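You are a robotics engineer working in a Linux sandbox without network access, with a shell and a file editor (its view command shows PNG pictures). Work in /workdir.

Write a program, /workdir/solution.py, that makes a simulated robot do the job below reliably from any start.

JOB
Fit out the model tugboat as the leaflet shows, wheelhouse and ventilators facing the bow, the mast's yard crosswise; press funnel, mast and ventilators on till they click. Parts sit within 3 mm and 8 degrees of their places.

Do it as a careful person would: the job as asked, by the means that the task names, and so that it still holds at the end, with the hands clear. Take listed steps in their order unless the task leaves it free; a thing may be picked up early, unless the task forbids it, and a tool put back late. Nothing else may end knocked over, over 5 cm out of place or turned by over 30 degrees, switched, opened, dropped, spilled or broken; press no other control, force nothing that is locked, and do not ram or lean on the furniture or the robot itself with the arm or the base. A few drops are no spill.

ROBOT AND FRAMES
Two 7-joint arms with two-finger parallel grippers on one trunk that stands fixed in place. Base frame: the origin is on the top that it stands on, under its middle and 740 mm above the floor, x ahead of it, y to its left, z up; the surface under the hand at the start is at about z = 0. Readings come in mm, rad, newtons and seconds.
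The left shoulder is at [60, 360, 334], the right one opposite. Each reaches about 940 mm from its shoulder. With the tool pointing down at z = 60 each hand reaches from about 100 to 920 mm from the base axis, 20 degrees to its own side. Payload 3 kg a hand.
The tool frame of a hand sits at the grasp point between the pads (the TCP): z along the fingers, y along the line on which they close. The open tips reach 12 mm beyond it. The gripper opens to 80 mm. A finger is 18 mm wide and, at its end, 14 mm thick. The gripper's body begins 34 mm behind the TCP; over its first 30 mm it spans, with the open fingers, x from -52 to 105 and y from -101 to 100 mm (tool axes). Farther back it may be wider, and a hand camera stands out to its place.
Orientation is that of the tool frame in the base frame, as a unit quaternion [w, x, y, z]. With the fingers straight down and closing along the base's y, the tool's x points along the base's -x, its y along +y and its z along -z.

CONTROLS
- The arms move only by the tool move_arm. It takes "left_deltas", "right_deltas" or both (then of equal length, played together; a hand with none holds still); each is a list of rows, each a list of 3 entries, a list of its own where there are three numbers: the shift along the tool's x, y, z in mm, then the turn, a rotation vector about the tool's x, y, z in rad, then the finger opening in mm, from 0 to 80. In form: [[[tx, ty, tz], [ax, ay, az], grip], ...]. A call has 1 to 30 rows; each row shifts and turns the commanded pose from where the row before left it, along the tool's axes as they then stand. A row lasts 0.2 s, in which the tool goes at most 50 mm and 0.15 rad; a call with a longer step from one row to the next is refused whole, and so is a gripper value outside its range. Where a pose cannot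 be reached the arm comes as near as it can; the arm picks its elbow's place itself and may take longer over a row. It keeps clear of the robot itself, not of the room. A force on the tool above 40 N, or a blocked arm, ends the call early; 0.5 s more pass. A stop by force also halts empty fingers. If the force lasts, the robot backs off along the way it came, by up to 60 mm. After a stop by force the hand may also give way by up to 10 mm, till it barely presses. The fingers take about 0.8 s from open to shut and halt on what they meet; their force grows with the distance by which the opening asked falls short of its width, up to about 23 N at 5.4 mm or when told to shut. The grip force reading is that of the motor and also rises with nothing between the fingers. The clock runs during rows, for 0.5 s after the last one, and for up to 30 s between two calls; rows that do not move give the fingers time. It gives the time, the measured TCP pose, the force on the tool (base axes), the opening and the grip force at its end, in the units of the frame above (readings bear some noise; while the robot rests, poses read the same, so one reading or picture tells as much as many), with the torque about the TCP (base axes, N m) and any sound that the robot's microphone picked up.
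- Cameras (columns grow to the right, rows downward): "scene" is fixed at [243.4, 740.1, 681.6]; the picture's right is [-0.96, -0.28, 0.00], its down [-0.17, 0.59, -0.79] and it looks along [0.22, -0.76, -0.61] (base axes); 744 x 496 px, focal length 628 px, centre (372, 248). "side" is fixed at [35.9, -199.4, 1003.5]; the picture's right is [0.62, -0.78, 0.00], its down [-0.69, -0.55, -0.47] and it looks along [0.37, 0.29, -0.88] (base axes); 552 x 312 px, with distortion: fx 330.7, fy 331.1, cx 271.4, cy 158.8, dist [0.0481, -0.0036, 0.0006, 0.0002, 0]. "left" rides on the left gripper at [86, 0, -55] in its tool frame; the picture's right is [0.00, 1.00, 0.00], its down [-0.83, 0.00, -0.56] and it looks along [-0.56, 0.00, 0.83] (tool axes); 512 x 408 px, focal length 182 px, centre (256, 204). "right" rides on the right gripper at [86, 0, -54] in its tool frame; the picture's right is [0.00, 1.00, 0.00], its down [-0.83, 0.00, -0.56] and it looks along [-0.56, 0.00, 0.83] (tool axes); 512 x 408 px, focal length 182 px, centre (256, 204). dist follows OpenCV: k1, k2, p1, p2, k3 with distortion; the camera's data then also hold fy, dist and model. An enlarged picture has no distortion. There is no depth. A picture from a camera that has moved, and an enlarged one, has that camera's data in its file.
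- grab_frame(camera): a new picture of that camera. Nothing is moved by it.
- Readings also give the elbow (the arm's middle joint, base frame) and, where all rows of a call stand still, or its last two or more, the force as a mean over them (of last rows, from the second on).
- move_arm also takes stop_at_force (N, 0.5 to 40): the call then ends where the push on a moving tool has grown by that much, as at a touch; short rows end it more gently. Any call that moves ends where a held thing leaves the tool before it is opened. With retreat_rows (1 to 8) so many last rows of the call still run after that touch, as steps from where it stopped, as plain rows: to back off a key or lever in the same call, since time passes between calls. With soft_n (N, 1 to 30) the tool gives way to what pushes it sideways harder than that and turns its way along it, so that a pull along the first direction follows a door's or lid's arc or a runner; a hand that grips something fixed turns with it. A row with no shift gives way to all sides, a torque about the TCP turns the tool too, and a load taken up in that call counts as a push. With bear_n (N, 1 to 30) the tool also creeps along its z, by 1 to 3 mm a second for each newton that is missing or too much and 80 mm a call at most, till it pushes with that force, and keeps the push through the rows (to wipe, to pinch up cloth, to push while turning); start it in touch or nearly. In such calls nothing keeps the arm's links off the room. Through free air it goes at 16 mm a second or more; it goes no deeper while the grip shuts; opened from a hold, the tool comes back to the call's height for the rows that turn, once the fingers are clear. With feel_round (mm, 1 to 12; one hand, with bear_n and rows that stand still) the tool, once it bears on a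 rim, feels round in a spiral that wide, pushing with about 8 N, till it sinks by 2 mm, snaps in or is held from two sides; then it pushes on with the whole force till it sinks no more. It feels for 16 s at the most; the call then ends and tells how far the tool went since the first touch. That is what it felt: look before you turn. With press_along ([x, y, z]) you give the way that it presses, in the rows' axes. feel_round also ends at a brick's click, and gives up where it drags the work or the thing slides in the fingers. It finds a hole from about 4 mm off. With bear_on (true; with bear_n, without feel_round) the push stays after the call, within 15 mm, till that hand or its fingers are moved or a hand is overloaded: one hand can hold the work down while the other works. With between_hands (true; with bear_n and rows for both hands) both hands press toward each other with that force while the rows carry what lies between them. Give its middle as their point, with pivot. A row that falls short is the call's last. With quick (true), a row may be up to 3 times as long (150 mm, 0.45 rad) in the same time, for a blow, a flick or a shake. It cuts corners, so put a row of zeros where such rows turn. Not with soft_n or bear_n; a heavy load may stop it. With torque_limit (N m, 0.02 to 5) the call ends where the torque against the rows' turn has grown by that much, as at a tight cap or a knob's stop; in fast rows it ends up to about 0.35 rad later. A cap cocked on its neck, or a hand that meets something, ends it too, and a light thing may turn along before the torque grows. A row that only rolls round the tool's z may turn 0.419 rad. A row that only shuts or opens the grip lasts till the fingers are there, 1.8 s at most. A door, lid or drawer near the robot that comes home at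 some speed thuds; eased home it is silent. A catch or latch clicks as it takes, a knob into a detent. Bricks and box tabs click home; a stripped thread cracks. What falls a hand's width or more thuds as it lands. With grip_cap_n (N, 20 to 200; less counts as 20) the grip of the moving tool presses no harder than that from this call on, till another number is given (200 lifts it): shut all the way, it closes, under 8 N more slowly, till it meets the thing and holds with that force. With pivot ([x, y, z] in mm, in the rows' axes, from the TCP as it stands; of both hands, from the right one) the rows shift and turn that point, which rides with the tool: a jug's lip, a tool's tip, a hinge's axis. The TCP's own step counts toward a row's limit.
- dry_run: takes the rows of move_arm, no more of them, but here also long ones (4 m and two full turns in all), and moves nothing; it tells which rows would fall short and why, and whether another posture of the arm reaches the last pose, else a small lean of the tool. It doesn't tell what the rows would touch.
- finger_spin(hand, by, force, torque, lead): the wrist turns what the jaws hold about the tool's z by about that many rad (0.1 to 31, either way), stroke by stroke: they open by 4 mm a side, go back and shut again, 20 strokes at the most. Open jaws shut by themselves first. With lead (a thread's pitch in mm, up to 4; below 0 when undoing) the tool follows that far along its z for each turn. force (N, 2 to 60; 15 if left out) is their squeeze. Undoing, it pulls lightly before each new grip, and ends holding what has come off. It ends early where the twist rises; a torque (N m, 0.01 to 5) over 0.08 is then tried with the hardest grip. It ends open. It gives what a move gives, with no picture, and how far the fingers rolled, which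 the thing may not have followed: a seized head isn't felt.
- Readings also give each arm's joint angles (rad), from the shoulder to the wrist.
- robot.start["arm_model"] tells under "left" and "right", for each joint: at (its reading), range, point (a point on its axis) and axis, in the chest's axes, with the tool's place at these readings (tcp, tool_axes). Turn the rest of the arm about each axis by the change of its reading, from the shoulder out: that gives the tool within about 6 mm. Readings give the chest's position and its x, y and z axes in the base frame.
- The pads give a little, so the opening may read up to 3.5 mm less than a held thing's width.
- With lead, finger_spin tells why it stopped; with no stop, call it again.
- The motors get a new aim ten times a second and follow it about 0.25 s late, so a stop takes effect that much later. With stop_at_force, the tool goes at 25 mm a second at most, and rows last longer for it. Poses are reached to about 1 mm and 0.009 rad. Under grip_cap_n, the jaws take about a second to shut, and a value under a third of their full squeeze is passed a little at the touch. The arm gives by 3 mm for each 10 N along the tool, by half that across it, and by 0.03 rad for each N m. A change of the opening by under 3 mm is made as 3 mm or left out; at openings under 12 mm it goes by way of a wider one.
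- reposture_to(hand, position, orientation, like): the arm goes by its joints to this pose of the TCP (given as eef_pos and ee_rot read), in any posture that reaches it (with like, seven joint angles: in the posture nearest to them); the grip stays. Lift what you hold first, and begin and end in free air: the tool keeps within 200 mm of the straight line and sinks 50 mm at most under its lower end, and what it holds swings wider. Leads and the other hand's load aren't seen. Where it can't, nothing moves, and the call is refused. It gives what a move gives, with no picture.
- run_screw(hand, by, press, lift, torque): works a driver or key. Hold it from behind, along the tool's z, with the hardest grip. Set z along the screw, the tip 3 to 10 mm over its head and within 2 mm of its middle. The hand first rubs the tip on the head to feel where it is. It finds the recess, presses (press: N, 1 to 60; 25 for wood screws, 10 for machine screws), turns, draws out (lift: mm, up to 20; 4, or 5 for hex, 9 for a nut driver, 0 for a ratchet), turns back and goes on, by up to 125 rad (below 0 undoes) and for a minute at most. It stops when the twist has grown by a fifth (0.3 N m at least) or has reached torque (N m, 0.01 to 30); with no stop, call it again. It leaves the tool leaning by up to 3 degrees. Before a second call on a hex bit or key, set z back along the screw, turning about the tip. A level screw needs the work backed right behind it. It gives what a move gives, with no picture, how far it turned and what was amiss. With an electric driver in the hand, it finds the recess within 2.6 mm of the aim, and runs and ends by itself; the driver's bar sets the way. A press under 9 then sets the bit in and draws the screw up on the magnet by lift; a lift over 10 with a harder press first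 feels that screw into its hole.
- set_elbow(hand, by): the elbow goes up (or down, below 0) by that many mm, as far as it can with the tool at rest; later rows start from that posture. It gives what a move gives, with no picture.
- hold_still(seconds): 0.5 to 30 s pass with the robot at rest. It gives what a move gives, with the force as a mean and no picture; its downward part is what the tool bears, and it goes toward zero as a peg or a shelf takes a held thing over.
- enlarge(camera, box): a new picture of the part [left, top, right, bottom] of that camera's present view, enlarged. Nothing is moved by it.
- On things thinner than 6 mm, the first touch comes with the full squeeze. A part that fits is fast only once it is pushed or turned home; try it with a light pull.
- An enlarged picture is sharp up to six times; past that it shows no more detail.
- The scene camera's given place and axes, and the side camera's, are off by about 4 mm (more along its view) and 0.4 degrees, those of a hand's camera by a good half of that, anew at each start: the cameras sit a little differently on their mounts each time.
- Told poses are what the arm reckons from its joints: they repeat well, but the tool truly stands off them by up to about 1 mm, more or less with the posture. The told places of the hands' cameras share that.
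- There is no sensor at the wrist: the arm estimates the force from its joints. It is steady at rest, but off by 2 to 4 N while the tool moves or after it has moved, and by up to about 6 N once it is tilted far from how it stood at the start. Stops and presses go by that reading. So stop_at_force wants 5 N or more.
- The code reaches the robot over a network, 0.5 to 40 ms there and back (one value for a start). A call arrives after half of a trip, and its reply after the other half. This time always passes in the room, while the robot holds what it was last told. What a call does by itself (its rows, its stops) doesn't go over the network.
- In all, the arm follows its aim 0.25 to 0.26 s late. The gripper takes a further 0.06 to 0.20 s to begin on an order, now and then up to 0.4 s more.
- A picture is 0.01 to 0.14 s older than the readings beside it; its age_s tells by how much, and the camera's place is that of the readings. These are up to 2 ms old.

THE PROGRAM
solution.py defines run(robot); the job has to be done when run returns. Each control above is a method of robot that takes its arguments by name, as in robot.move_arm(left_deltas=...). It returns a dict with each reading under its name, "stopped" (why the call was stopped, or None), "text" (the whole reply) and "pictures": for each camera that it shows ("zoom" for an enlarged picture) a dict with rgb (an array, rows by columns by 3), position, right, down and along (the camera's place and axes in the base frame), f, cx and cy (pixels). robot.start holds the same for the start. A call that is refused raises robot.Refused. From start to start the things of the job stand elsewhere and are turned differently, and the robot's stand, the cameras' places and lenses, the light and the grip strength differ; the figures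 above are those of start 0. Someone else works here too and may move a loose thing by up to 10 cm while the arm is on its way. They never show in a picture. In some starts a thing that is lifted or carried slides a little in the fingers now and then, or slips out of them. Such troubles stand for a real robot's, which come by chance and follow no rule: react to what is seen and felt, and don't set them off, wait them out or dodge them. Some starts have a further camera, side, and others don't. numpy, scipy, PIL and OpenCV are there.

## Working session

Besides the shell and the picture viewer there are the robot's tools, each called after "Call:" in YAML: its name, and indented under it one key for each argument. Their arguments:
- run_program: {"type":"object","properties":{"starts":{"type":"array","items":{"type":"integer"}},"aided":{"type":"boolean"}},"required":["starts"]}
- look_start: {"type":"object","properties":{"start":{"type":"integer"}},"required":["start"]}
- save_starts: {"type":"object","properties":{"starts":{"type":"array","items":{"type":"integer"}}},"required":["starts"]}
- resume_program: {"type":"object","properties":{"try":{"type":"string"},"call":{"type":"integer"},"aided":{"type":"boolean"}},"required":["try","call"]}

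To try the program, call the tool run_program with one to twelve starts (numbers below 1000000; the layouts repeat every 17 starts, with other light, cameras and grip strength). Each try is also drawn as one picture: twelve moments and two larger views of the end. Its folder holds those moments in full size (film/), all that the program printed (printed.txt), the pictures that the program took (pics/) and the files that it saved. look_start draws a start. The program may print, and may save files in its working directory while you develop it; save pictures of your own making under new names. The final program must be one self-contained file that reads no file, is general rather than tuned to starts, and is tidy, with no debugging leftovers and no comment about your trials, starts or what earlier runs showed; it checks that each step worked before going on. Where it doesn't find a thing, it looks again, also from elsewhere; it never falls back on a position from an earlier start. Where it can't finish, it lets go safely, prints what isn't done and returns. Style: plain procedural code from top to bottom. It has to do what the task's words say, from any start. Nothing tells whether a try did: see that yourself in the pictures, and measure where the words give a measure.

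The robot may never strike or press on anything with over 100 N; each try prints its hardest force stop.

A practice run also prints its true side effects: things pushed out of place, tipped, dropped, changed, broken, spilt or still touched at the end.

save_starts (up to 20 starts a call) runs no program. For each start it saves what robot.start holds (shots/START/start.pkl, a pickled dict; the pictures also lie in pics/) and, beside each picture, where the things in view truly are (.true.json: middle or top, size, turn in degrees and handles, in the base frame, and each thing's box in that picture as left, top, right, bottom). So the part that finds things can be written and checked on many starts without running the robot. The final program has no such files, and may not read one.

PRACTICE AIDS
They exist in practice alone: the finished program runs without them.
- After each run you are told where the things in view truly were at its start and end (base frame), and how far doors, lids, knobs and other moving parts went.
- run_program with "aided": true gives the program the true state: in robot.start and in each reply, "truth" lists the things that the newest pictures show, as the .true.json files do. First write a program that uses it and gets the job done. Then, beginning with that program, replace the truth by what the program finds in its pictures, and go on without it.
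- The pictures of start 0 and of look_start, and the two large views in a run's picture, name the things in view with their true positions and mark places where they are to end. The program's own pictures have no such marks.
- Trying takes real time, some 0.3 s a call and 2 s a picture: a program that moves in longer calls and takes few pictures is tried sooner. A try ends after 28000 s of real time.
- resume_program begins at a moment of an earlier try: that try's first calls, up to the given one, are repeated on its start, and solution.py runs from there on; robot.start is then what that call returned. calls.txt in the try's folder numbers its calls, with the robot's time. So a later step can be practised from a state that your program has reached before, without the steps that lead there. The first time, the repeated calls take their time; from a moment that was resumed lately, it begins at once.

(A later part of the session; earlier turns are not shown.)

```bash
cd /workdir && sed -n 800,1180p solution.py
```

```text
def link_balls(hand, postures):
    """The middles of balls that cover an arm from its elbow to its wrist."""
    tools, places, axes = forward(hand, postures)
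    balls = [places[:, joint] + 60 * s * axes[:, joint] for joint in (3, 5) for s in SIDES]
    balls += [places[:, 3] + part * (places[:, 5] - places[:, 3]) for part in np.linspace(0, 1, 6)]
    return np.stack(balls + [tools[:, :3, 3] - back * tools[:, :3, 2] for back in (170, 230)], 1)


def arm_clearance(hand, postures, surroundings):
    """How far the links stay off the room and the things in it."""
    balls = link_balls(hand, postures)
    walls, dots = surroundings
    gaps = np.minimum(distances(walls, balls.reshape(-1, 3)).min(1), cKDTree(dots[::5]).query(balls.reshape(-1, 3))[0])
    return gaps.reshape(balls.shape[:2]).min(1) - LINK_RADIUS


def parking(hand):
    return shift(*PARKING * (1, 1 if hand == "left" else -1, 1)) @ DOWN


def near_other_hand(hand, postures):
    """Whether the links come near to where the other hand waits."""
    offsets = link_balls(hand, postures) - parking(HANDS[hand == "left"])[:3, 3]
    return np.linalg.norm(np.minimum(offsets, (np.inf, np.inf, 0)), axis=2).min(1) < 190


def crowding(hand, tools):
    """A cost for tool poses that bring a hand near the column of the other arm."""
    corners = hand_body(80)["corners"] @ tools[:, :2, :3].transpose(0, 2, 1) + tools[:, None, :2, 3]
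    return 0.05 * np.clip(175 - np.linalg.norm(corners - ARMS[HANDS[hand == "left"]]["point"][0, :2], axis=2).min(1), 0, None)


def strain(hand, postures):
    """How awkward postures are: near a joint's end, stretched out, or with a straight wrist or a low elbow."""
    arm = ARMS[hand]
    spare = np.minimum(postures - arm["low"], arm["high"] - postures)
    spare[:, 3] = np.minimum(spare[:, 3] + 0.05, postures[:, 3] - 0.55)
    spare[:, 5] = np.minimum(spare[:, 5], postures[:, 5] - 0.1)
    cost = 12 * (np.clip(0.45 - spare, 0, 1) ** 2).sum(1) + 0.5 * postures[:, 2] ** 2 + 0.08 * postures[:, 4] ** 2
    return np.where(spare.min(1) > 0.03, cost + 40 * np.clip(0.13 - spare.min(1), 0, 1), np.inf)


def postures_for(hand, ways, surroundings):
    """For ways of a few near tool poses each, the best posture at each way's last pose, and its cost."""
    ways = np.asarray(ways)
    seeds = np.array([(-0.8 * elbow, 0.3, elbow, 2.0, wrist, 1.2, roll) for elbow, wrist in
                      ((0, 0), (0, 1.4), (0, -1.4), (0.7, -1), (-0.7, 1), (0.7, 1), (-0.7, -1)) for roll in (-2.6, -0.8, 1.0)])
    postures = np.tile(seeds, (len(ways), 1))
    goals = np.repeat(ways, len(seeds), 0)
    outward = goals[:, 0, :2, 3] - 190 * goals[:, 0, :2, 2] - ARMS[hand]["point"][0, :2]
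    postures[:, 0] += np.arctan2(outward[:, 1], outward[:, 0]) * ARMS[hand]["axis"][0, 2]
    costs = np.zeros(len(goals))
    for k in range(ways.shape[1]):
        alive = np.isfinite(costs)
        if alive.any():
            postures[alive], reached = solve(hand, goals[alive, k], postures[alive], 14 if k else 36)
            gaps = arm_clearance(hand, postures[alive], surroundings)
            cost = strain(hand, postures[alive]) + 0.25 * np.clip(26 - gaps, 0, None)
            free = reached & (gaps > 10) & ~near_other_hand(hand, postures[alive])
            costs[alive] = np.maximum(costs[alive], np.where(free, cost, np.inf))
    costs += 0.04 * np.abs(postures - posture_of(hand)).max(1) + np.repeat(crowding(hand, ways[:, -1]), len(seeds))
    for failed in ARMS[hand]["failed"]:
        costs += 5 * (np.abs(postures - failed).max(1) < 0.4)
    best = costs.reshape(len(ways), -1).argmin(1) + len(seeds) * np.arange(len(ways))
    return postures[best], costs[best]


# ---------------------------------------------------------------- moving

TOUCH, BUMP = 8, 15  # the forces in N that end a feeling move and an ordinary one


class Setback(Exception):
    """A step did not work."""


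def read(reply):
    """Keeps the readings of a reply and listens for a click."""
    NOW.update(reply)
    if any(line.startswith("heard") and ("snap" in line or "click" in line) for line in reply["text"].splitlines()):
        CLICKED.update(name for name in PRESSED if kind_of(name) in CLICKING)


def act(call, **arguments):
    """Makes a call that moves the robot and returns why it stopped early, if it did."""
    read(call(**arguments))
    if LOAD and not any(holding(hand) for hand in HANDS):
        del PLACES[LOAD.popitem()[0]]
        raise Setback("it has left the fingers")
    return NOW["stopped"]


def holding(hand):
    return ARMS[hand]["grip"] == 0 and NOW[hand + "_finger_gap"] > 1.5


def glide(robot, hand, goal, step=25, **options):
    """Moves the tool straight to a pose, by that many mm a row at most."""
    here = tool_pose(hand)
    way, spin = (inverse(here) @ goal)[:3, 3], rotvec(here[:3, :3].T @ goal[:3, :3])
    count = int(min(max(np.linalg.norm(way) / step, np.linalg.norm(spin) / 0.08), 29)) + 1
    rows = [[Rotation.from_rotvec(-spin * k / count).apply(way / count).tolist(), (spin / count).tolist(), ARMS[hand]["grip"]]
            for k in range(count)]
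    return act(robot.move_arm, **{hand + "_deltas": rows}, **options)


def set_grip(robot, hand, opening):
    ARMS[hand]["grip"] = float(opening)
    act(robot.move_arm, **{hand + "_deltas": [[[0, 0, 0], [0, 0, 0], float(opening)]] * 3})


def draw_back(robot, hand, length):
    """Draws the fingers straight back; if they catch, they open a little wider and go on a little higher."""
    goal = tool_pose(hand) @ shift(0, 0, -length)
    for _ in range(2):
        if not glide(robot, hand, goal, 5, stop_at_force=BUMP):
            break
        set_grip(robot, hand, min(80, ARMS[hand]["grip"] + 5))
        glide(robot, hand, shift(0, 0, 2) @ tool_pose(hand))
        goal = shift(0, 0, 2) @ goal


def tool_clearance(hand, tool, surroundings, enough):
    """How far a hand and its load stay off their surroundings."""
    gap = clearance(hand_body(round(NOW[hand + "_finger_gap"])), tool, surroundings, enough)
    for name, held in LOAD.items():
        gap = clearance(SHAPES[kind_of(name)], tool @ held, surroundings, gap) if holding(hand) else gap
    return gap


def scene_for_travel(hand):
    """The scene with the other arm in it, and with a layer over the table for parts that may have been moved."""
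    other = HANDS[hand == "left"]
    balls = link_balls(other, posture_of(other)[None])[0]
    pieces = [box("", *(ball[:, None] + (-LINK_RADIUS - 25, LINK_RADIUS + 25))) for ball in balls]
    pieces += [("", carry(tool_pose(other), hand_body(80)["corners"])), box("", (-900, 1200), (-1200, 1200), (0, 55)),
               lathe("", [(240, 100), (450, 100)], shift(*ARMS[other]["point"][0, :2], 0), 16)]
    return room(pieces), scene(*LOAD)[1]


def lifted(hand, posture, surroundings):
    """The posture raised straight up till the hand is well clear of everything, or as far as it goes."""
    tools = np.array([shift(0, 0, rise) for rise in range(0, 200, 15)]) @ forward(hand, posture[None])[0]
    postures, reached = solve(hand, tools, np.tile(posture, (len(tools), 1)), 14)
    options = [(tool_clearance(hand, tool, surroundings, 35), raised) for tool, raised in zip(tools[reached], postures[reached])]
    return max(options, key=lambda option: option[0], default=(0, posture))


def leg_is_clear(hand, end, via, surroundings, margin):
    """Whether the arm swings freely between a posture with so much room round it and one in the open."""
    postures = np.linspace(end, via, int(np.abs(via - end).max() / 0.04) + 3)
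    tools = forward(hand, postures)[0]
    margins = np.minimum(25, margin - 4 + 0.2 * np.linalg.norm(tools[:, :3, 3] - tools[0, :3, 3], axis=1))
    gaps = arm_clearance(hand, postures, surroundings)
    return gaps.min() > min(gaps[0] - 2, 12) and all(
        tool_clearance(hand, tools[k], surroundings, margins[k]) >= margins[k] for k in np.random.permutation(len(tools)))


def route(hand, start, end, surroundings, margins):
    """Postures between which the arm can swing straight from start to end; none if there is no free way."""
    middle, arm = (start + end) / 2, ARMS[hand]
    vias = [middle - rise * np.array((0, 1, 0, 0.2, 0, -1.2, 0)) for rise in (0, 0.1, -0.1, 0.25, 0.45)]
    vias += list(vias[1] + np.random.normal(size=(600, 7)) * np.outer(np.linspace(0.05, 0.6, 600), (1, 1, 1, 1, 2, 1, 2)))
    if LOAD:  # a part is carried low over the board, not over the bare table
        first, midway, last = forward(hand, np.array([start, middle, end]))[0]
        place = np.maximum((first + last)[:3, 3] / 2, (PLACES["board"][0, 3] - 45, -np.inf, 0))
        tools = np.array([frame(midway[:3, :3], place + rise * Z) for rise in range(0, 100, 20)])
        vias[:0] = solve(hand, tools, np.tile(middle, (len(tools), 1)), 14)[0]
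    for via in np.clip(vias, arm["low"] + 0.1, arm["high"] - 0.1):
        if all(leg_is_clear(hand, posture, via, surroundings, margin) for posture, margin in zip((start, end), margins)):
            return [start, end] if np.abs(via - middle).max() < 0.05 else [start, via, end]
    return []


def reposture(robot, hand, posture):
    """Swings an arm a short way by its joints; False if it does not get there."""
    tools = forward(hand, np.linspace(posture_of(hand), posture, 5)[1:])[0]
    try:
        return not act(robot.reposture_to, hand=hand, position=tools[-1, :3, 3].tolist(), like=posture.tolist(),
                       orientation=np.roll(Rotation.from_matrix(tools[-1, :3, :3]).as_quat(), 1).tolist())
    except robot.Refused:  # straight moves may come nearer to the robot itself
        return not any(glide(robot, hand, tool, 15) for tool in tools) and np.abs(posture_of(hand) - posture).max() < 0.5


def swing_to(robot, hand, posture):
    """Takes an arm to a posture: straight up, across through free air, and straight down. True if it gets there."""
    surroundings = scene_for_travel(hand)
    (first, start), (last, end) = lifted(hand, posture_of(hand), surroundings), lifted(hand, posture, surroundings)
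    stops = route(hand, start, end, surroundings, (first, last)) if last > 5 else []
    steps = [step for a, b in zip(stops, stops[1:])
             for step in np.linspace(a, b, int((np.abs(b - a) / (0.7, 0.5, 0.7, 0.7, 1.2, 0.9, 2)).max()) + 2)[1:]]
    here, raised, goal = forward(hand, np.array([posture_of(hand), start, posture]))[0]
    rise = (raised - here)[2, 3]
    if (not stops or (rise > 5 and glide(robot, hand, shift(0, 0, rise) @ tool_pose(hand)))
            or not all(reposture(robot, hand, step) for step in steps)
            or glide(robot, hand, goal, 10, stop_at_force=BUMP) or np.linalg.norm((tool_pose(hand) - goal)[:3, 3]) > 12):
        ARMS[hand]["failed"].append(posture)
        return False
    return True


def parked(hand):
    return tool_pose(hand)[2, 3] > PARKING[2] - 30 and tool_pose(hand)[0, 3] < PARKING[0] + 30


def park(robot, hand):
    """Draws a hand back in front of its own shoulder, and raises it there, where no shelf is overhead."""
    top = parking(hand)
    for _ in range(3):
        if not parked(hand) and swing_to(robot, hand, postures_for(hand, [[top, shift(0, 0, -PARKING_RISE) @ top]], scene(*LOAD))[0][0]):
            glide(robot, hand, top, 45)


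def travel(robot, hand, posture):
    park(robot, HANDS[hand == "left"])
    if parked(hand):
        glide(robot, hand, shift(0, 0, -PARKING_RISE) @ tool_pose(hand), 45)
    return swing_to(robot, hand, posture)


def travel_to_best(robot, ways, costs, hands=HANDS):
    """Takes a hand to the end of the way that suits an arm best; returns the hand and the way."""
    for _ in range(4 if len(ways) else 0):
        surroundings, options = scene(*LOAD), []
        for hand in hands:
            postures, strains = postures_for(hand, ways, surroundings)
            options += zip(strains + costs, [hand] * len(ways), postures, ways)
        cost, hand, posture, way = min(options, key=lambda option: option[0])
        if np.isfinite(cost) and travel(robot, hand, posture):
            return hand, way
    raise Setback("no arm gets there")
# ---------------------------------------------------------------- looking

PARTS = ("deckhouse", "wheelhouse", "funnel", "vent 1", "vent 2", "winch", "lifeboat", "mast")


def camera_pose(picture):
    axes = np.transpose([picture["right"], picture["down"], picture["along"]])
    return frame(Rotation.from_matrix(axes).as_matrix(), picture["position"])


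def learn_camera(hand):
    picture = NOW["pictures"][hand]
    return dict(camera=inverse(tool_pose(hand)) @ camera_pose(picture), f=picture["f"],
                centre=np.array([picture["cx"], picture["cy"]]), size=np.array(picture["rgb"].shape[1::-1]))


def view_from(hand, tool):
    """What a hand's camera takes in with the tool in a pose, without the picture."""
    arm = ARMS[hand]
    camera, fingers = tool @ arm["camera"], solid(hand_pieces(NOW[hand + "_finger_gap"])[:9])
    return dict(to_camera=inverse(camera), eye=camera[:3, 3], f=arm["f"], centre=arm["centre"], size=arm["size"],
                tool=tool, hands=[(fingers, tool)])


def look(robot, hand, points=None):
    """A view from a hand's camera, enlarged as far as it still shows the points."""
    arm = ARMS[hand]
    size, spots = arm["size"], np.array([(0, 0), arm["size"]])
    if points is not None:
        spots = np.clip(project(view_from(hand, tool_pose(hand)), points)[0], 0, size)
    share = np.clip((np.ptp(spots, axis=0) / size).max(), 1 / 6, 1)
    corner = np.clip((spots.min(0) + spots.max(0) - share * size) / 2, 0, (1 - share) * size)
    read(robot.enlarge(camera=hand, box=np.r_[corner, corner + share * size].astype(int).tolist()))
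    picture = NOW["pictures"]["zoom"]
    image = cv2.GaussianBlur(picture["rgb"].astype(np.float32), (0, 0), 1)
    tool, tint = frame(camera_pose(picture)[:3, :3] @ arm["camera"][:3, :3].T, tool_pose(hand)[:3, 3]), tints(image)
    if "green" not in arm and (tint[..., 0] < -0.15).mean() > 0.03:
        arm["green"] = np.median(tint[tint[..., 0] < -0.15], axis=0)
    view = dict(view_from(hand, tool), image=image, tint=tint - arm.get("green", 0), f=picture["f"],
                centre=np.array([picture["cx"], picture["cy"]]) - 0.5, size=np.array(image.shape[1::-1]))
    return view


def surround(shape, pose, margin):
    """Points that frame a shape with a margin."""
    corners = carry(pose, shape["corners"])
    return np.concatenate([corners + s * margin * axis for s in SIDES for axis in np.eye(3)])


def calibrate(robot, hand):
    """Finds how a camera really sits on its hand, from where it sees the open fingers; False if that is not clear."""
    fingers = model(finger_pieces(81.2), 1)
    view = dict(look(robot, hand, surround(fingers, tool_pose(hand), 10)), hands=[])
    starts = [shift(*(offset + (0, 0, along)) @ view["to_camera"][:3, :3]) for offset in AROUND for along in range(-12, 13, 4)]
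    pose, share = max((fit(fingers, start @ view["tool"], [view], (), (4, 3, 2, 1.5, 1), leeway(5, 0), 0.001) for start in starts),
                      key=lambda result: result[1])
    if share > 0.4:
        ARMS[hand]["camera"] = inverse(pose) @ view["tool"] @ ARMS[hand]["camera"]
    return share > 0.4


def patches(mask):
    """The pixels of the largest patches in a mask."""
    _, labels, stats, _ = cv2.connectedComponentsWithStats(cv2.morphologyEx(mask.astype(np.uint8), cv2.MORPH_OPEN, np.ones((3, 3))))
    areas = np.r_[0, stats[1:, cv2.CC_STAT_AREA]]
    return np.argwhere((areas > 0.15 * areas.max())[labels])[:, ::-1]


def outline_of(view, mask, z):
    """The pose, with x along it, and the length of the rectangle round patches that lie at a height."""
    spots = patches(mask)
    if len(spots) < 100:
        return np.eye(4), 0
    centre, sides, angle = cv2.minAreaRect(on_level(view, spots, z)[:, :2].astype(np.float32))
    return shift(*centre, z) @ turn(Z, (angle + 90 * (sides[1] > sides[0])) % 180), max(sides)


def find_board_and_hull(view):
    """Notes where the board and the hull are; False if the view does not show both."""
    board, length = outline_of(view, likeness(view["tint"], TINTS["board"]) > 0.3, BOARD_HEIGHT)
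    if abs(length - 2 * BOARD_HALF[1]) > 40:
        return False
    board = fit(model(board_pieces()[:1], 6), board @ shift(0, 0, -BOARD_HEIGHT) @ turn(Z, -90), [view], (), (12, 8, 5, 4),
                leeway((10, 10, 0), (0, 0, 3)), 0.001)[0]
    over = np.abs(carry(inverse(board), on_level(view, pixels(view), DECK_HEIGHT))[:, :2]) < BOARD_HALF - (0, 60)
    hull, length = outline_of(view, (likeness(view["tint"], TINTS["deck"]) > 0.3) & over.all(1).reshape(view["image"].shape[:2]), DECK_HEIGHT)
    hull, share = max((fit(SHAPES["hull"], hull @ turn(Z, angle) @ shift(along, 0, 0), [view], (), (12, 8, 5, 3), leeway((10, 10, 0), (0, 0, 5)), 0.001)
                       for angle in (0, 180) for along in (-12, 0, 12)), key=lambda result: result[1])
    if share > 0.45:
        PLACES["board"] = board
        note_place("hull", hull)
    return share > 0.45


def get_bearings(robot):
    """Has each camera look over the whole board, to learn its colours and its mount and to find the hull."""
    for hand, side in zip(HANDS, SIDES):
        set_grip(robot, hand, 80)
        for x, y in ((340, 60 * side), (380, 200 * side), (380, -80 * side)):
            travel_to_best(robot, [[shift(x, y, 335) @ turn(Y, 10) @ DOWN]], 0, [hand])
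            calibrated, view = calibrate(robot, hand), look(robot, hand)
            if "green" in ARMS[hand] and find_board_and_hull(view) and calibrated:
                break
    if "hull" not in PLACES:
        raise Setback("the hull was not found")


def overview(robot, place, tilt):
    """Views of the ground round a place, from high above; none if no arm gets there."""
    ways = [[shift(*place) @ turn(Z, heading) @ shift(42, 0, 310) @ turn(Y, tilt) @ DOWN] for heading in (0, 60, -60, 120, -120)]
    with suppress(Setback):
        hand, (tool,) = travel_to_best(robot, ways, np.array((0, 6, 6, 7, 7)))
        ground = tool @ DOWN @ turn(Y, -tilt) @ shift(-42, 0, -310)
        return [look(robot, hand, carry(ground, [(x, y, 0) for x in xs for y in (-half, half)]))
                for xs, half in (((-130, 190), 200), ((-215, -20), 130), ((-40, 190), 140))]
    return []


def survey(robot, attempt):
    """Views of the board or, at odd attempts, of the table farther out, from other places each time."""
    offset, tilt = ((0, 20), (-60, 5), (70, 25))[attempt // 2]
    if attempt % 2:
        places = [(-225, -110), (-225, 110), (-20, 450), (225, 390), (225, -390), (-20, -450)]
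        return [view for x, y in places for view in overview(robot, carry(PLACES["board"], (x, y - offset * y / 600, 0)), tilt)]
    views = [view for y in (-270, -90, 270, 90) for view in overview(robot, carry(PLACES["board"], (offset / 2, y + offset, 0)), tilt)]
    note_place("hull", fit(SHAPES["hull"], PLACES["hull"], views, things("hull"), (4, 3, 2, 1.5), leeway(3, (0, 0, 1)), 1)[0])
    card = model(leaflet_pieces(), 4)
    pose, share = max((fit(card, PLACES["board"] @ shift(x, y, 0), views, things(), (12, 8, 5, 3), leeway((10, 10, 0), (0, 0, 3)), 0.5)
                       for x in (160, 178) for y in range(-80, 81, 16)), key=lambda result: result[1])
    if share > 0.55:
        PLACES["leaflet"] = pose
    return views


def covered(kind, pose, tool, others):
    """For each of the others, how much of a part it hides from the camera of a hand."""
    eye, skin = carry(tool, CAMERA), carry(pose, SHAPES[kind]["skin"][:40])
    return np.array([hidden(body, carry(inverse(place), eye), carry(inverse(place), skin), 0).mean() for body, place in others])


def viewpoints(name):
    """Pairs of tool poses, side by side, from which a part can be seen closely, and a cost for each pair."""
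    kind, surroundings, ways, costs = kind_of(name), scene(), [], []
    middle, others = carry(PLACES[name], SHAPES[kind]["middle"]), things(name) + [(room(), np.eye(4))]
    for heading in range(0, 360, 45):
        for tilt in (0, -20, 20, 40):
            for distance in (125, 170, 230):
                aimed = shift(*middle) @ turn(Z, heading) @ turn(Y, tilt) @ DOWN @ shift(0, 0, -distance)
```

```bash
cd /workdir && sed -n 1180,1540p solution.py
```

```text
                aimed = shift(*middle) @ turn(Z, heading) @ turn(Y, tilt) @ DOWN @ shift(0, 0, -distance)
                pair = [aimed @ shift(0, 40 * s, 0) for s in SIDES]
                if all(clearance(hand_body(80), tool, surroundings) >= 25 for tool in (aimed, *pair)):
                    ways.append(pair)
                    costs.append(distance / 100 + 0.3 * (tilt < 0) + 0.8 * (tilt > 30)
                                 + 3 * sum(covered(kind, PLACES[name], tool, others).sum() for tool in pair))
                    break
    return ways, np.array(costs)


def misfit(name, pose):
    """How many mm and degrees a part in a pose is off the nearest one in which it may end."""
    offs = [inverse(seat) @ pose for seat in seats(name)]
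    middle = SHAPES[kind_of(name)]["middle"]
    gaps = [carry(off, middle) - middle for off in offs]
    lengths = [np.hypot(np.hypot(x, y), max(z, -0.4 * z)) for x, y, z in gaps]  # a part cannot really be lower than its seat
    angles = [angle_between(off[:3, 2], Z) if kind_of(name) == "funnel" else np.degrees(np.linalg.norm(rotvec(off[:3, :3]))) for off in offs]
    return min(zip(lengths, angles), key=sum, default=(99, 99))


def in_place(name, mm=2.6, degrees=5):
    distance, angle = misfit(name, PLACES[name])
    return distance < mm and angle < degrees


def find_carrier(carrier, name, views, shifts):
    """Notes where the views show the piece under a part; False if they do not show it as it should be."""
    pose, share = refit(SHAPES[carrier], PLACES[carrier], views, things(name, carrier), leeway((2, 2, 0.7), (0.2, 0.2, 1)), shifts)
    if share < 0.45 or angle_between(pose[:3, 2], Z) > 2.5:
        return False
    move_boat(carrier, pose)
    return True


def sits_right(name, views, shifts):
    """Measures a part that has been put on against what carries it; whether it is in its place."""
    kind, carrier = kind_of(name), carrier_of(name)
    seat, others = inverse(PLACES[carrier]) @ PLACES[name], [(SHAPES[kind], PLACES[name])]
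    if not find_carrier(carrier, name, [dict(view, hands=view["hands"] + others) for view in views], shifts):
        return False
    starts = [PLACES[carrier] @ seat @ turn(Z, angle) for angle in (0, -12, 12)[:3 if kind in ("vent", "mast") else 1]]
    pose, share = max((refit(SHAPES[kind], start, views, things(name), leeway((1, 1, 2), (2, 2, 4), start), AROUND[:1])
                       for start in starts), key=lambda result: result[1])
    note_place(name, pose)
    return share > 0.45 and in_place(name)


def inspect(robot, name):
    """Looks at a part closely from two sides and notes its exact pose, or forgets it; returns how sure that is."""
    kind, pose = kind_of(name), PLACES[name]
    try:
        hand, pair = travel_to_best(robot, *viewpoints(name))
    except Setback:
        del PLACES[name]
        return 0
    aboard = carry(pose, bulk(kind))[2] > DECK_HEIGHT
    points = surround(SHAPES[kind], pose, 35 if aboard else 16)
    views = [look(robot, hand, points)]
    glide(robot, hand, pair[0])
    views.append(look(robot, hand, points))
    if supported(name) and misfit(name, pose)[0] < 6 and sits_right(name, views, AROUND):
        return 1
    del PLACES[name]
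    score, pose = recognise(kind, views, floor_under(carry(pose, bulk(kind))), 16, things(), [pose])
    if score > 0.2:
        score, pose = polish(kind, pose, views, things())
    if score < 0.45 or not possible(kind, pose, things()):
        return 0
    if score < 0.52 and sum(np.linalg.norm((tool - pose)[:3, 3]) < 45 for tool in TRIED) > 1:  # a likeness that fooled the hand
        return 0
    if aboard:  # the fingers will pass close by its pegs and its rim
        find_carrier("hull", name, [dict(view, hands=view["hands"] + [(SHAPES[kind], pose)]) for view in views], AROUND)
    note_place(name, pose)
    return score


def find_parts(robot, names):
    """Looks for those of the parts whose places are not known, again from elsewhere if need be."""
    for attempt in range(6):
        missing = sorted((name for name in names if name not in PLACES), key=lambda name: list(SIGNS).index(kind_of(name)))
        views = survey(robot, attempt) if missing else []
        for name in missing:
            found = []
            for pose in islice(search(kind_of(name), views, things()), 4):
                PLACES[name] = pose
                found.append((inspect(robot, name), PLACES.pop(name, None)))
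                if found[-1][0] > 0.56:
                    break
            if best_of(found)[0]:
                note_place(name, best_of(found)[1])
# ---------------------------------------------------------------- choosing how to take a part and where to put it

# How each part can be held: the closing direction (None round the upright axis), the width, the middle and a cost.
GRIPS = dict(deckhouse=[(Y, 52, (0, 0, 12), 0), (Y, 52, (22, 0, 12), 0.5), (Y, 52, (-22, 0, 12), 0.5), (Z, 26, (14, 0, 13), 1),
                        (None, 10, (-8, 0, 30.5), 2)],
             wheelhouse=[(Y, 40, (0, 0, 20), 0), (X, 34, (0, 0, 20), 0.3), (Z, 38.5, (0, 14, 19.2), 1), (Z, 38.5, (0, -14, 19.2), 1)],
             winch=[(Y, 34, (0, 0, 19), 0), (X, 16, (0, 0, 20.6), 1)],
             lifeboat=[(X, 24, (0, 0, 23), 0), (X, 24, (0, 5, 23), 0.2), (X, 24, (0, -5, 23), 0.2), (Y, 60, (0, 0, 23), 3)],
             funnel=[(None, 28, (0, 0, 36), 0), (None, 28, (0, 0, 48), 0.2), (None, 28, (0, 0, 26), 0.4), (Z, 68, (0, 0, 34), 1.5)],
             vent=[(None, 13, (0, 0, 10.5), 0), (None, 13, (0, 0, 12), 0.1), (Y, 18, (3, 0, 28), 0.6), (Z, 38, (2, 0, 19), 1)],
             mast=[(None, 12.5, (0, 0, 26), 0), (None, 12.5, (0, 0, 32), 0.3), (None, 7, (0, 0, 50), 1), (None, 6, (0, 0, 76), 5)])
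TRIED = []  # the tool poses in which a hand has gone for a part
FAIR = 4  # the cost up to which a move is good enough
RELEASE = 4.5  # how much wider than a part the fingers open to let it go


def seats(name):
    """The poses in which a part may end, leaving out those that another part has taken."""
    carrier, places, turns = SEATS[kind_of(name)]
    poses = [PLACES[carrier] @ shift(*place) @ turn(Z, angle) for place in places for angle in turns]
    return [pose for pose in poses if all(np.linalg.norm((pose - other)[:3, 3]) > 8 for _, other in things(name, "hull", "deckhouse"))]


def stands(name):
    """For each side that a part can rest on, the present one first, poses on free spots where it can be taken anew."""
    kind = kind_of(name)
    reach = BOARD_HALF - SHAPES[kind]["radius"] * 0.8
    spots = carry(PLACES["board"], [(x, y, BOARD_HEIGHT) for x in np.linspace(-reach[0], 0, 6) for y in np.linspace(-0.7, 0.7, 15) * reach[1]])
    free = cKDTree(scene(name)[1][:, :2]).query(spots[:, :2])[0] - SHAPES[kind]["radius"]
    inside = (BOARD_HALF - np.abs(carry(inverse(PLACES["board"]), spots)[:, :2])).min(1)
    merit = np.minimum(free, np.minimum(1.7 * inside, 70)) - 0.1 * np.linalg.norm(spots[:, :2] - (320, 0), axis=1)
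    merit -= 30 * (np.linalg.norm(spots - carry(PLACES[name], bulk(kind)), axis=1) < 45)
    first = spots[merit.argmax()]
    second = spots[(merit - 99 * (np.linalg.norm(spots - first, axis=1) < 80)).argmax()]
    alike = [[(angle_between((rest @ turn(Z, angle))[2, :3], PLACES[name][2, :3]), rest @ turn(Z, angle)) for angle in SEATS[kind][2]]
             for rest in RESTS[kind]]
    rests = [rest for _, rest in sorted((min(poses, key=first_of) for poses in alike), key=first_of)]
    groups = [[shift(*spot) @ turn(Z, heading) @ rest for spot in (first, second) for heading in range(0, 360, 30)] for rest in rests]
    if kind == "vent":  # too short to be stood up on the board, as the hand would touch it
        groups[1:] = [[PLACES["hull"] @ shift(-101, y, 0) @ turn(Z, heading) for y in (0, 20) for heading in range(0, 360, 30)]]
    return groups


def grasps(kind, pose):
    """Ways to hold a part that lies in a pose: the cost, the width and the tool's poses in its frame, deepest first."""
    up = pose[2, :3]
    for closing, width, middle, cost in GRIPS[kind]:
        if closing is not None:
            closings = [closing]
        elif abs(up[2]) < 0.7:
            closings = [carry(turn(Z, angle), unit(np.cross(up, Z))) for angle in (0, -7, 7, -14, 14)]
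        else:
            closings = [carry(turn(Z, angle), Y) for angle in range(0, 180, 15)]
        for across in [s * c for c in closings for s in SIDES if abs(c @ up) < 0.4]:
            for pitch in np.arange(-55, 56, 5 if abs(up[2]) < 0.7 else 11):
                ahead = carry(turn(across, pitch), unit((up @ across) * across - up))
                axes = np.c_[np.cross(across, ahead), across, ahead]
                yield (cost + 0.3 * (pitch / 45) ** 2 + 3 * (across @ up) ** 2, width,
                       [frame(axes, middle - depth * ahead) for depth in (1, 4, 6, 7.5, 9)])


def times_tried(tool):
    """How often a hand has gone for a part in a like pose; the very same slant counts more."""
    return sum(1 + 0.5 * (angle_between(tool[:3, 2], old[:3, 2]) < 8) for old in TRIED
               if np.linalg.norm((tool - old)[:3, 3]) < 9 and abs(tool[:3, 1] @ old[:3, 1]) > 0.9)


def view_cost(tool):
    """A cost for a tool pose that leans far over or has its camera low."""
    return (angle_between(tool[:3, 2], -Z) / 75) ** 2 + max(0, 1 - (tool[2, :3] @ CAMERA) / 50) ** 2


def reach_cost(tool):
    """A cost for a tool pose that puts the wrist too near to or too far from both shoulders."""
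    spans = [np.linalg.norm(carry(tool, (0, 0, -190)) - ARMS[hand]["point"][1]) for hand in HANDS]
    return 0.1 * min(max(320 - span, span - 740, 0) for span in spans)


def blindness(name, pose, goal, grasp):
    """A cost for other things that come between the camera and a part as it is taken and as it nears its goal."""
    kind = kind_of(name)
    moments = ((pose, 30, 5), (shift(0, 0, 18) @ goal, 0, 5), (goal, 0, 8 if kind in CLICKING else 1))
    return sum(weight * covered(kind, place, place @ grasp @ shift(0, 0, -back), things(name)).sum() for place, back, weight in moments)


def room_to_put(tool, width, surroundings):
    """How far the hand stays off other things as it comes down with a part, lets go and draws back."""
    gap = clearance(hand_body(width + RELEASE, 50), tool, surroundings, 5) + 0.5
    for rise in (8, 16, 30):
        gap = clearance(hand_body(width - 1), shift(0, 0, rise) @ tool, surroundings, gap) if gap > 0 else gap
    return gap


def best_opening(kind, pose, grasp, width, surroundings):
    """The widest useful opening for a grasp and how far the hand then stays off everything on its way in or out."""
    surroundings = surroundings[0], np.r_[carry(pose, SHAPES[kind]["dots"]), surroundings[1]]
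    options = [(width + extra, clearance(hand_body(width + extra, 70), pose @ grasp, surroundings, extra / 3)) for extra in (14, 8, 5)]
    return max(options, key=lambda option: option[1])


def room_to_take(kind, pose, grasp, width, surroundings):
    """Like best_opening, but with no room at all where the part is not between the fingers."""
    if clearance(hand_body(width + 3), pose @ grasp, (surroundings[0], carry(pose, SHAPES[kind]["dots"])), 1) < 0.6:
        return width, 0
    return best_opening(kind, pose, grasp, width, surroundings)


def choices(name, pose, goals, surroundings):
    """Yields the moves of a part to the goals that keep the hand clear at both ends, the likely best first."""
    kind, pairs, taking = kind_of(name), [], {}
    for index, (cost, width, depths) in enumerate(grasps(kind, pose)):
        cost += 2 * times_tried(pose @ depths[2]) + reach_cost(pose @ depths[2])
        pairs += [(cost + view_cost(goal @ depths[0]), index, width, depths, goal) for goal in goals if goal[2, :3] @ depths[0][:3, 2] < -0.05]
    for cost, index, width, depths, goal in sorted(pairs, key=lambda pair: pair[0]):
        options = []
        for depth, grasp in enumerate(depths):
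            if (index, depth) not in taking:
                taking[index, depth] = room_to_take(kind, pose, grasp, width, surroundings)
            opening, first = taking[index, depth]
            second = room_to_put(goal @ grasp, width, surroundings) if first > 0.6 else 0
            if second > 0.4:
                options.append(dict(cost=cost + 0.03 * depth ** 2 + 0.6 / first + 0.6 / second, grasp=grasp, width=width, opening=opening, goal=goal))
                if min(first, second) > 3:
                    break
        if options:
            move = min(options, key=lambda option: option["cost"])
            beside = clearance(hand_body(move["opening"], 70), shift(0, 0, 3.5) @ pose @ move["grasp"], surroundings, 4)
            yield dict(move, cost=move["cost"] + 0.5 * (4 - beside) + blindness(name, pose, goal, move["grasp"]))


def way_in(tool):
    """The poses that the hand passes to take a part, ending with the one that it comes from."""
    return [tool, shift(0, 0, 60) @ tool, tool @ shift(0, 0, -70)]


def way_down(tool):
    """The poses that the hand passes to put a part down, ending with the one that it comes from."""
    return [tool, tool @ shift(0, 0, -50), shift(0, 0, 50) @ tool]


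def plan(name, pose, goals, slack=0):
    """The best move of a part from a pose to one of the goals, with the hand that makes it; None if there is none.

    With slack, the part may be let go that far above the goal.
    """
    surroundings, found = scene(name), []
    raised = [shift(0, 0, slack) @ goal for goal in goals]
    moves = choices(name, pose, raised, scene_for_hand(name))
    for _ in range(8):
        batch = list(islice(moves, 30))
        for hand in HANDS if batch else ():
            costs = postures_for(hand, [way_down(move["goal"] @ move["grasp"]) for move in batch], surroundings)[1]
            left = [dict(move, hand=hand, cost=move["cost"] + cost) for move, cost in zip(batch, costs) if np.isfinite(cost)]
            if left:
                postures, costs = postures_for(hand, [way_in(pose @ move["grasp"]) for move in left], surroundings)
                found += [dict(move, posture=posture, cost=move["cost"] + cost, goal=shift(0, 0, -slack) @ move["goal"])
                          for move, posture, cost in zip(left, postures, costs) if np.isfinite(cost)]
        if any(move["cost"] < FAIR for move in found):
            break
    return min(found, key=lambda move: move["cost"], default=None)


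def cost_onward(name, pose, stands_between):
    """What it costs to take a part from a pose to its seat, directly or else by way of one of the stands."""
    for goals, slack, extra in ((seats(name), 0, 0), (stands_between, 3, FAIR + 1)):
        move = plan(name, pose, goals, slack)
        if move:
            return move["cost"] + extra
    return 100


def next_move(name, attempt):
    """The move that takes a part to its seat, or else to a spot from where it can better be taken there."""
    kind, pose = kind_of(name), PLACES[name]
    direct = plan(name, pose, seats(name))
    if direct and direct["cost"] < FAIR + 1 + 2 * attempt:
        return dict(direct, final=True)
    options, groups = [(direct["cost"], dict(direct, final=True))] if direct else [], stands(name)
    for goals in groups[attempt % len(groups):] + groups[:attempt % len(groups)]:
        for _ in range(5):
            move = plan(name, pose, goals, 3)
            if not move:
                break
            onward = cost_onward(name, move["goal"], groups[1] if kind == "vent" and move["goal"][2, 3] < DECK_HEIGHT / 2 else [])
            turned = angle_between(move["goal"][2, :3], pose[2, :3]) > 45
            options.append((max(move["cost"], onward) + 1.5 - (turned and onward > 99), dict(move, final=False)))
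            if max(move["cost"] - 3, onward) < FAIR:
                return min(options, key=first_of)[1]
            goals = [goal for goal in goals if gap_between(kind, goal, move["goal"]) > SHAPES[kind]["radius"] / 2]
    return min(options, key=first_of, default=(0, None))[1]


def fingertip_poses(spot):
    """Tool poses in which the shut fingers rest on a spot, each with a cost."""
    tips, surroundings = np.concatenate([points for _, points in finger_pieces(0)]), scene_for_hand()
    for tilt in (0, 15, -15, 30, -30, 44):
        for heading in range(0, 360, 30):
            rot = turn(Z, heading) @ turn(Y, tilt) @ DOWN
            points = carry(rot, tips)
            tool = shift(*spot - points[points[:, 2] < points[:, 2].min() + 0.5].mean(0)) @ rot
            if reach_cost(tool) < 4 and clearance(hand_body(0, 70), shift(0, 0, 2.5) @ tool, surroundings, 2) > 1.5:
                yield tool, abs(tilt) / 30


def pushed(kind, pose, contact, step):
    """The poses that a part slides through as a finger that touches it at a point goes on by a step."""
    for point in contact + np.outer(np.arange(6) / 6, step):
        lever = (point - carry(pose, bulk(kind))) * (1, 1, 0)
        spin = np.cross(lever, step / 6) / (lever @ lever + SHAPES[kind]["radius"] ** 2 / 4)
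        pose = nudged(pose, np.r_[step / 6, spin], point)
        yield pose


def ways_to_push(name):
    """For a part that cannot be taken where it lies: ways of the fingertips that push it into the open, and their costs."""
    kind, pose, target = kind_of(name), PLACES[name], carry(PLACES["board"], (-105, 0, 0)) * (1, 0, 0)
    shape, obstacles, surroundings = SHAPES[kind], scene(name), scene_for_hand(name)
    skin, pushes, ways, costs = carry(pose, shape["skin"]), [], [], []
    for along, across in (turn(Z, angle)[:3, :2].T for angle in range(0, 360, 15)):
        for lane in np.quantile(skin @ across, (0.1, 0.5, 0.9)):
            contact = min(skin[np.abs(skin @ across - lane) < 9], key=lambda point: point @ along, default=skin[0])
            for length in (25, 70):
                path = list(pushed(kind, pose, contact, length * along))
                if all(clearance(shape, shift(0, 0, 5) @ place, obstacles, 1) > -2 for place in path):
                    count = sum(room_to_take(kind, path[-1], depths[3], width, surroundings)[1] > 1
                                for _, width, depths in list(grasps(kind, path[-1]))[::7] if reach_cost(path[-1] @ depths[3]) < 1)
                    cost = 12 / (count + 1) + np.linalg.norm(carry(path[-1], bulk(kind)) - target) / 25
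                    spot = floor_under(contact - 18 * along)
                    spot[2] = max(spot[2], floor_under(contact + length * along)[2])
                    pushes.append((cost, spot, (length + 7) * along))
    for cost, spot, step in sorted(pushes, key=first_of):
        for tool, lean in fingertip_poses(spot) if len(ways) < 200 else ():
            if all(clearance(hand_body(0, 70), shift(*part * step + 2.5 * Z) @ tool, surroundings, 2) > 1.5 for part in (0.25, 0.5, 0.75, 1)):
                ways.append([shift(*step) @ tool, tool, tool @ shift(0, 0, -70)])
                costs.append(cost + 2 * times_tried(tool) + 2 * lean + 5 * abs(tool[:3, 2] @ unit(step)))  # a sloping face wedges the part
    return ways, np.array(costs)
# ---------------------------------------------------------------- taking a part and putting it on

FORCES = (14, 19, 24, 30)  # the pushes in N that are tried till a part clicks


def home_in(robot, hand, goal):
    """Moves the tool to a pose near by, and again by what it fell short; False if it meets something."""
    for _ in range(3):
        if glide(robot, hand, goal, 5, stop_at_force=10):
            return False
        if np.linalg.norm((tool_pose(hand) - goal)[:3, 3]) < 0.35:
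            break
    return True


def match_in_hand(kind, held, view, reaches, slack):
    """Fits a part between the pads to a view; returns a score from 0 to 1 and its pose in the tool frame."""
    shape, (fingers, tool) = SHAPES[kind], view["hands"][0]
    freedom = leeway((slack, 0.4, slack), np.array((2, 4, 2)) * slack + 1, tool)
    pose, share = fit(shape, tool @ held, [view], riders(kind, tool @ held), reaches, freedom, 0.001)
    held = inverse(tool) @ pose
    pads = distances(fingers, carry(held, shape["skin"]))[:, [0, 3]].min(0)
    return share * agreement(kind, pose, [view]) ** 0.15 / (1 + ((np.abs(pads + 0.5) / 5) ** 4).sum()), held


def slides(kind, held, count):
    """Poses that a part may have slid or turned into between the pads."""
    spins = 25 if kind in ("vent", "mast") else 4
    for x, z, swung, spun in np.random.normal(size=(count, 4)) * (6, 6, 12, spins) * (np.random.random((count, 4)) < 0.6):
        yield shift(x, 0, z) @ turn(Y, swung) @ held @ turn(Z, spun)


def find_in_hand(kind, held, view):
    """The best match of a part that may have slid in the fingers."""
    score, held = match_in_hand(kind, held, view, (2, 1.5, 1, 0.6), 0.6)
```

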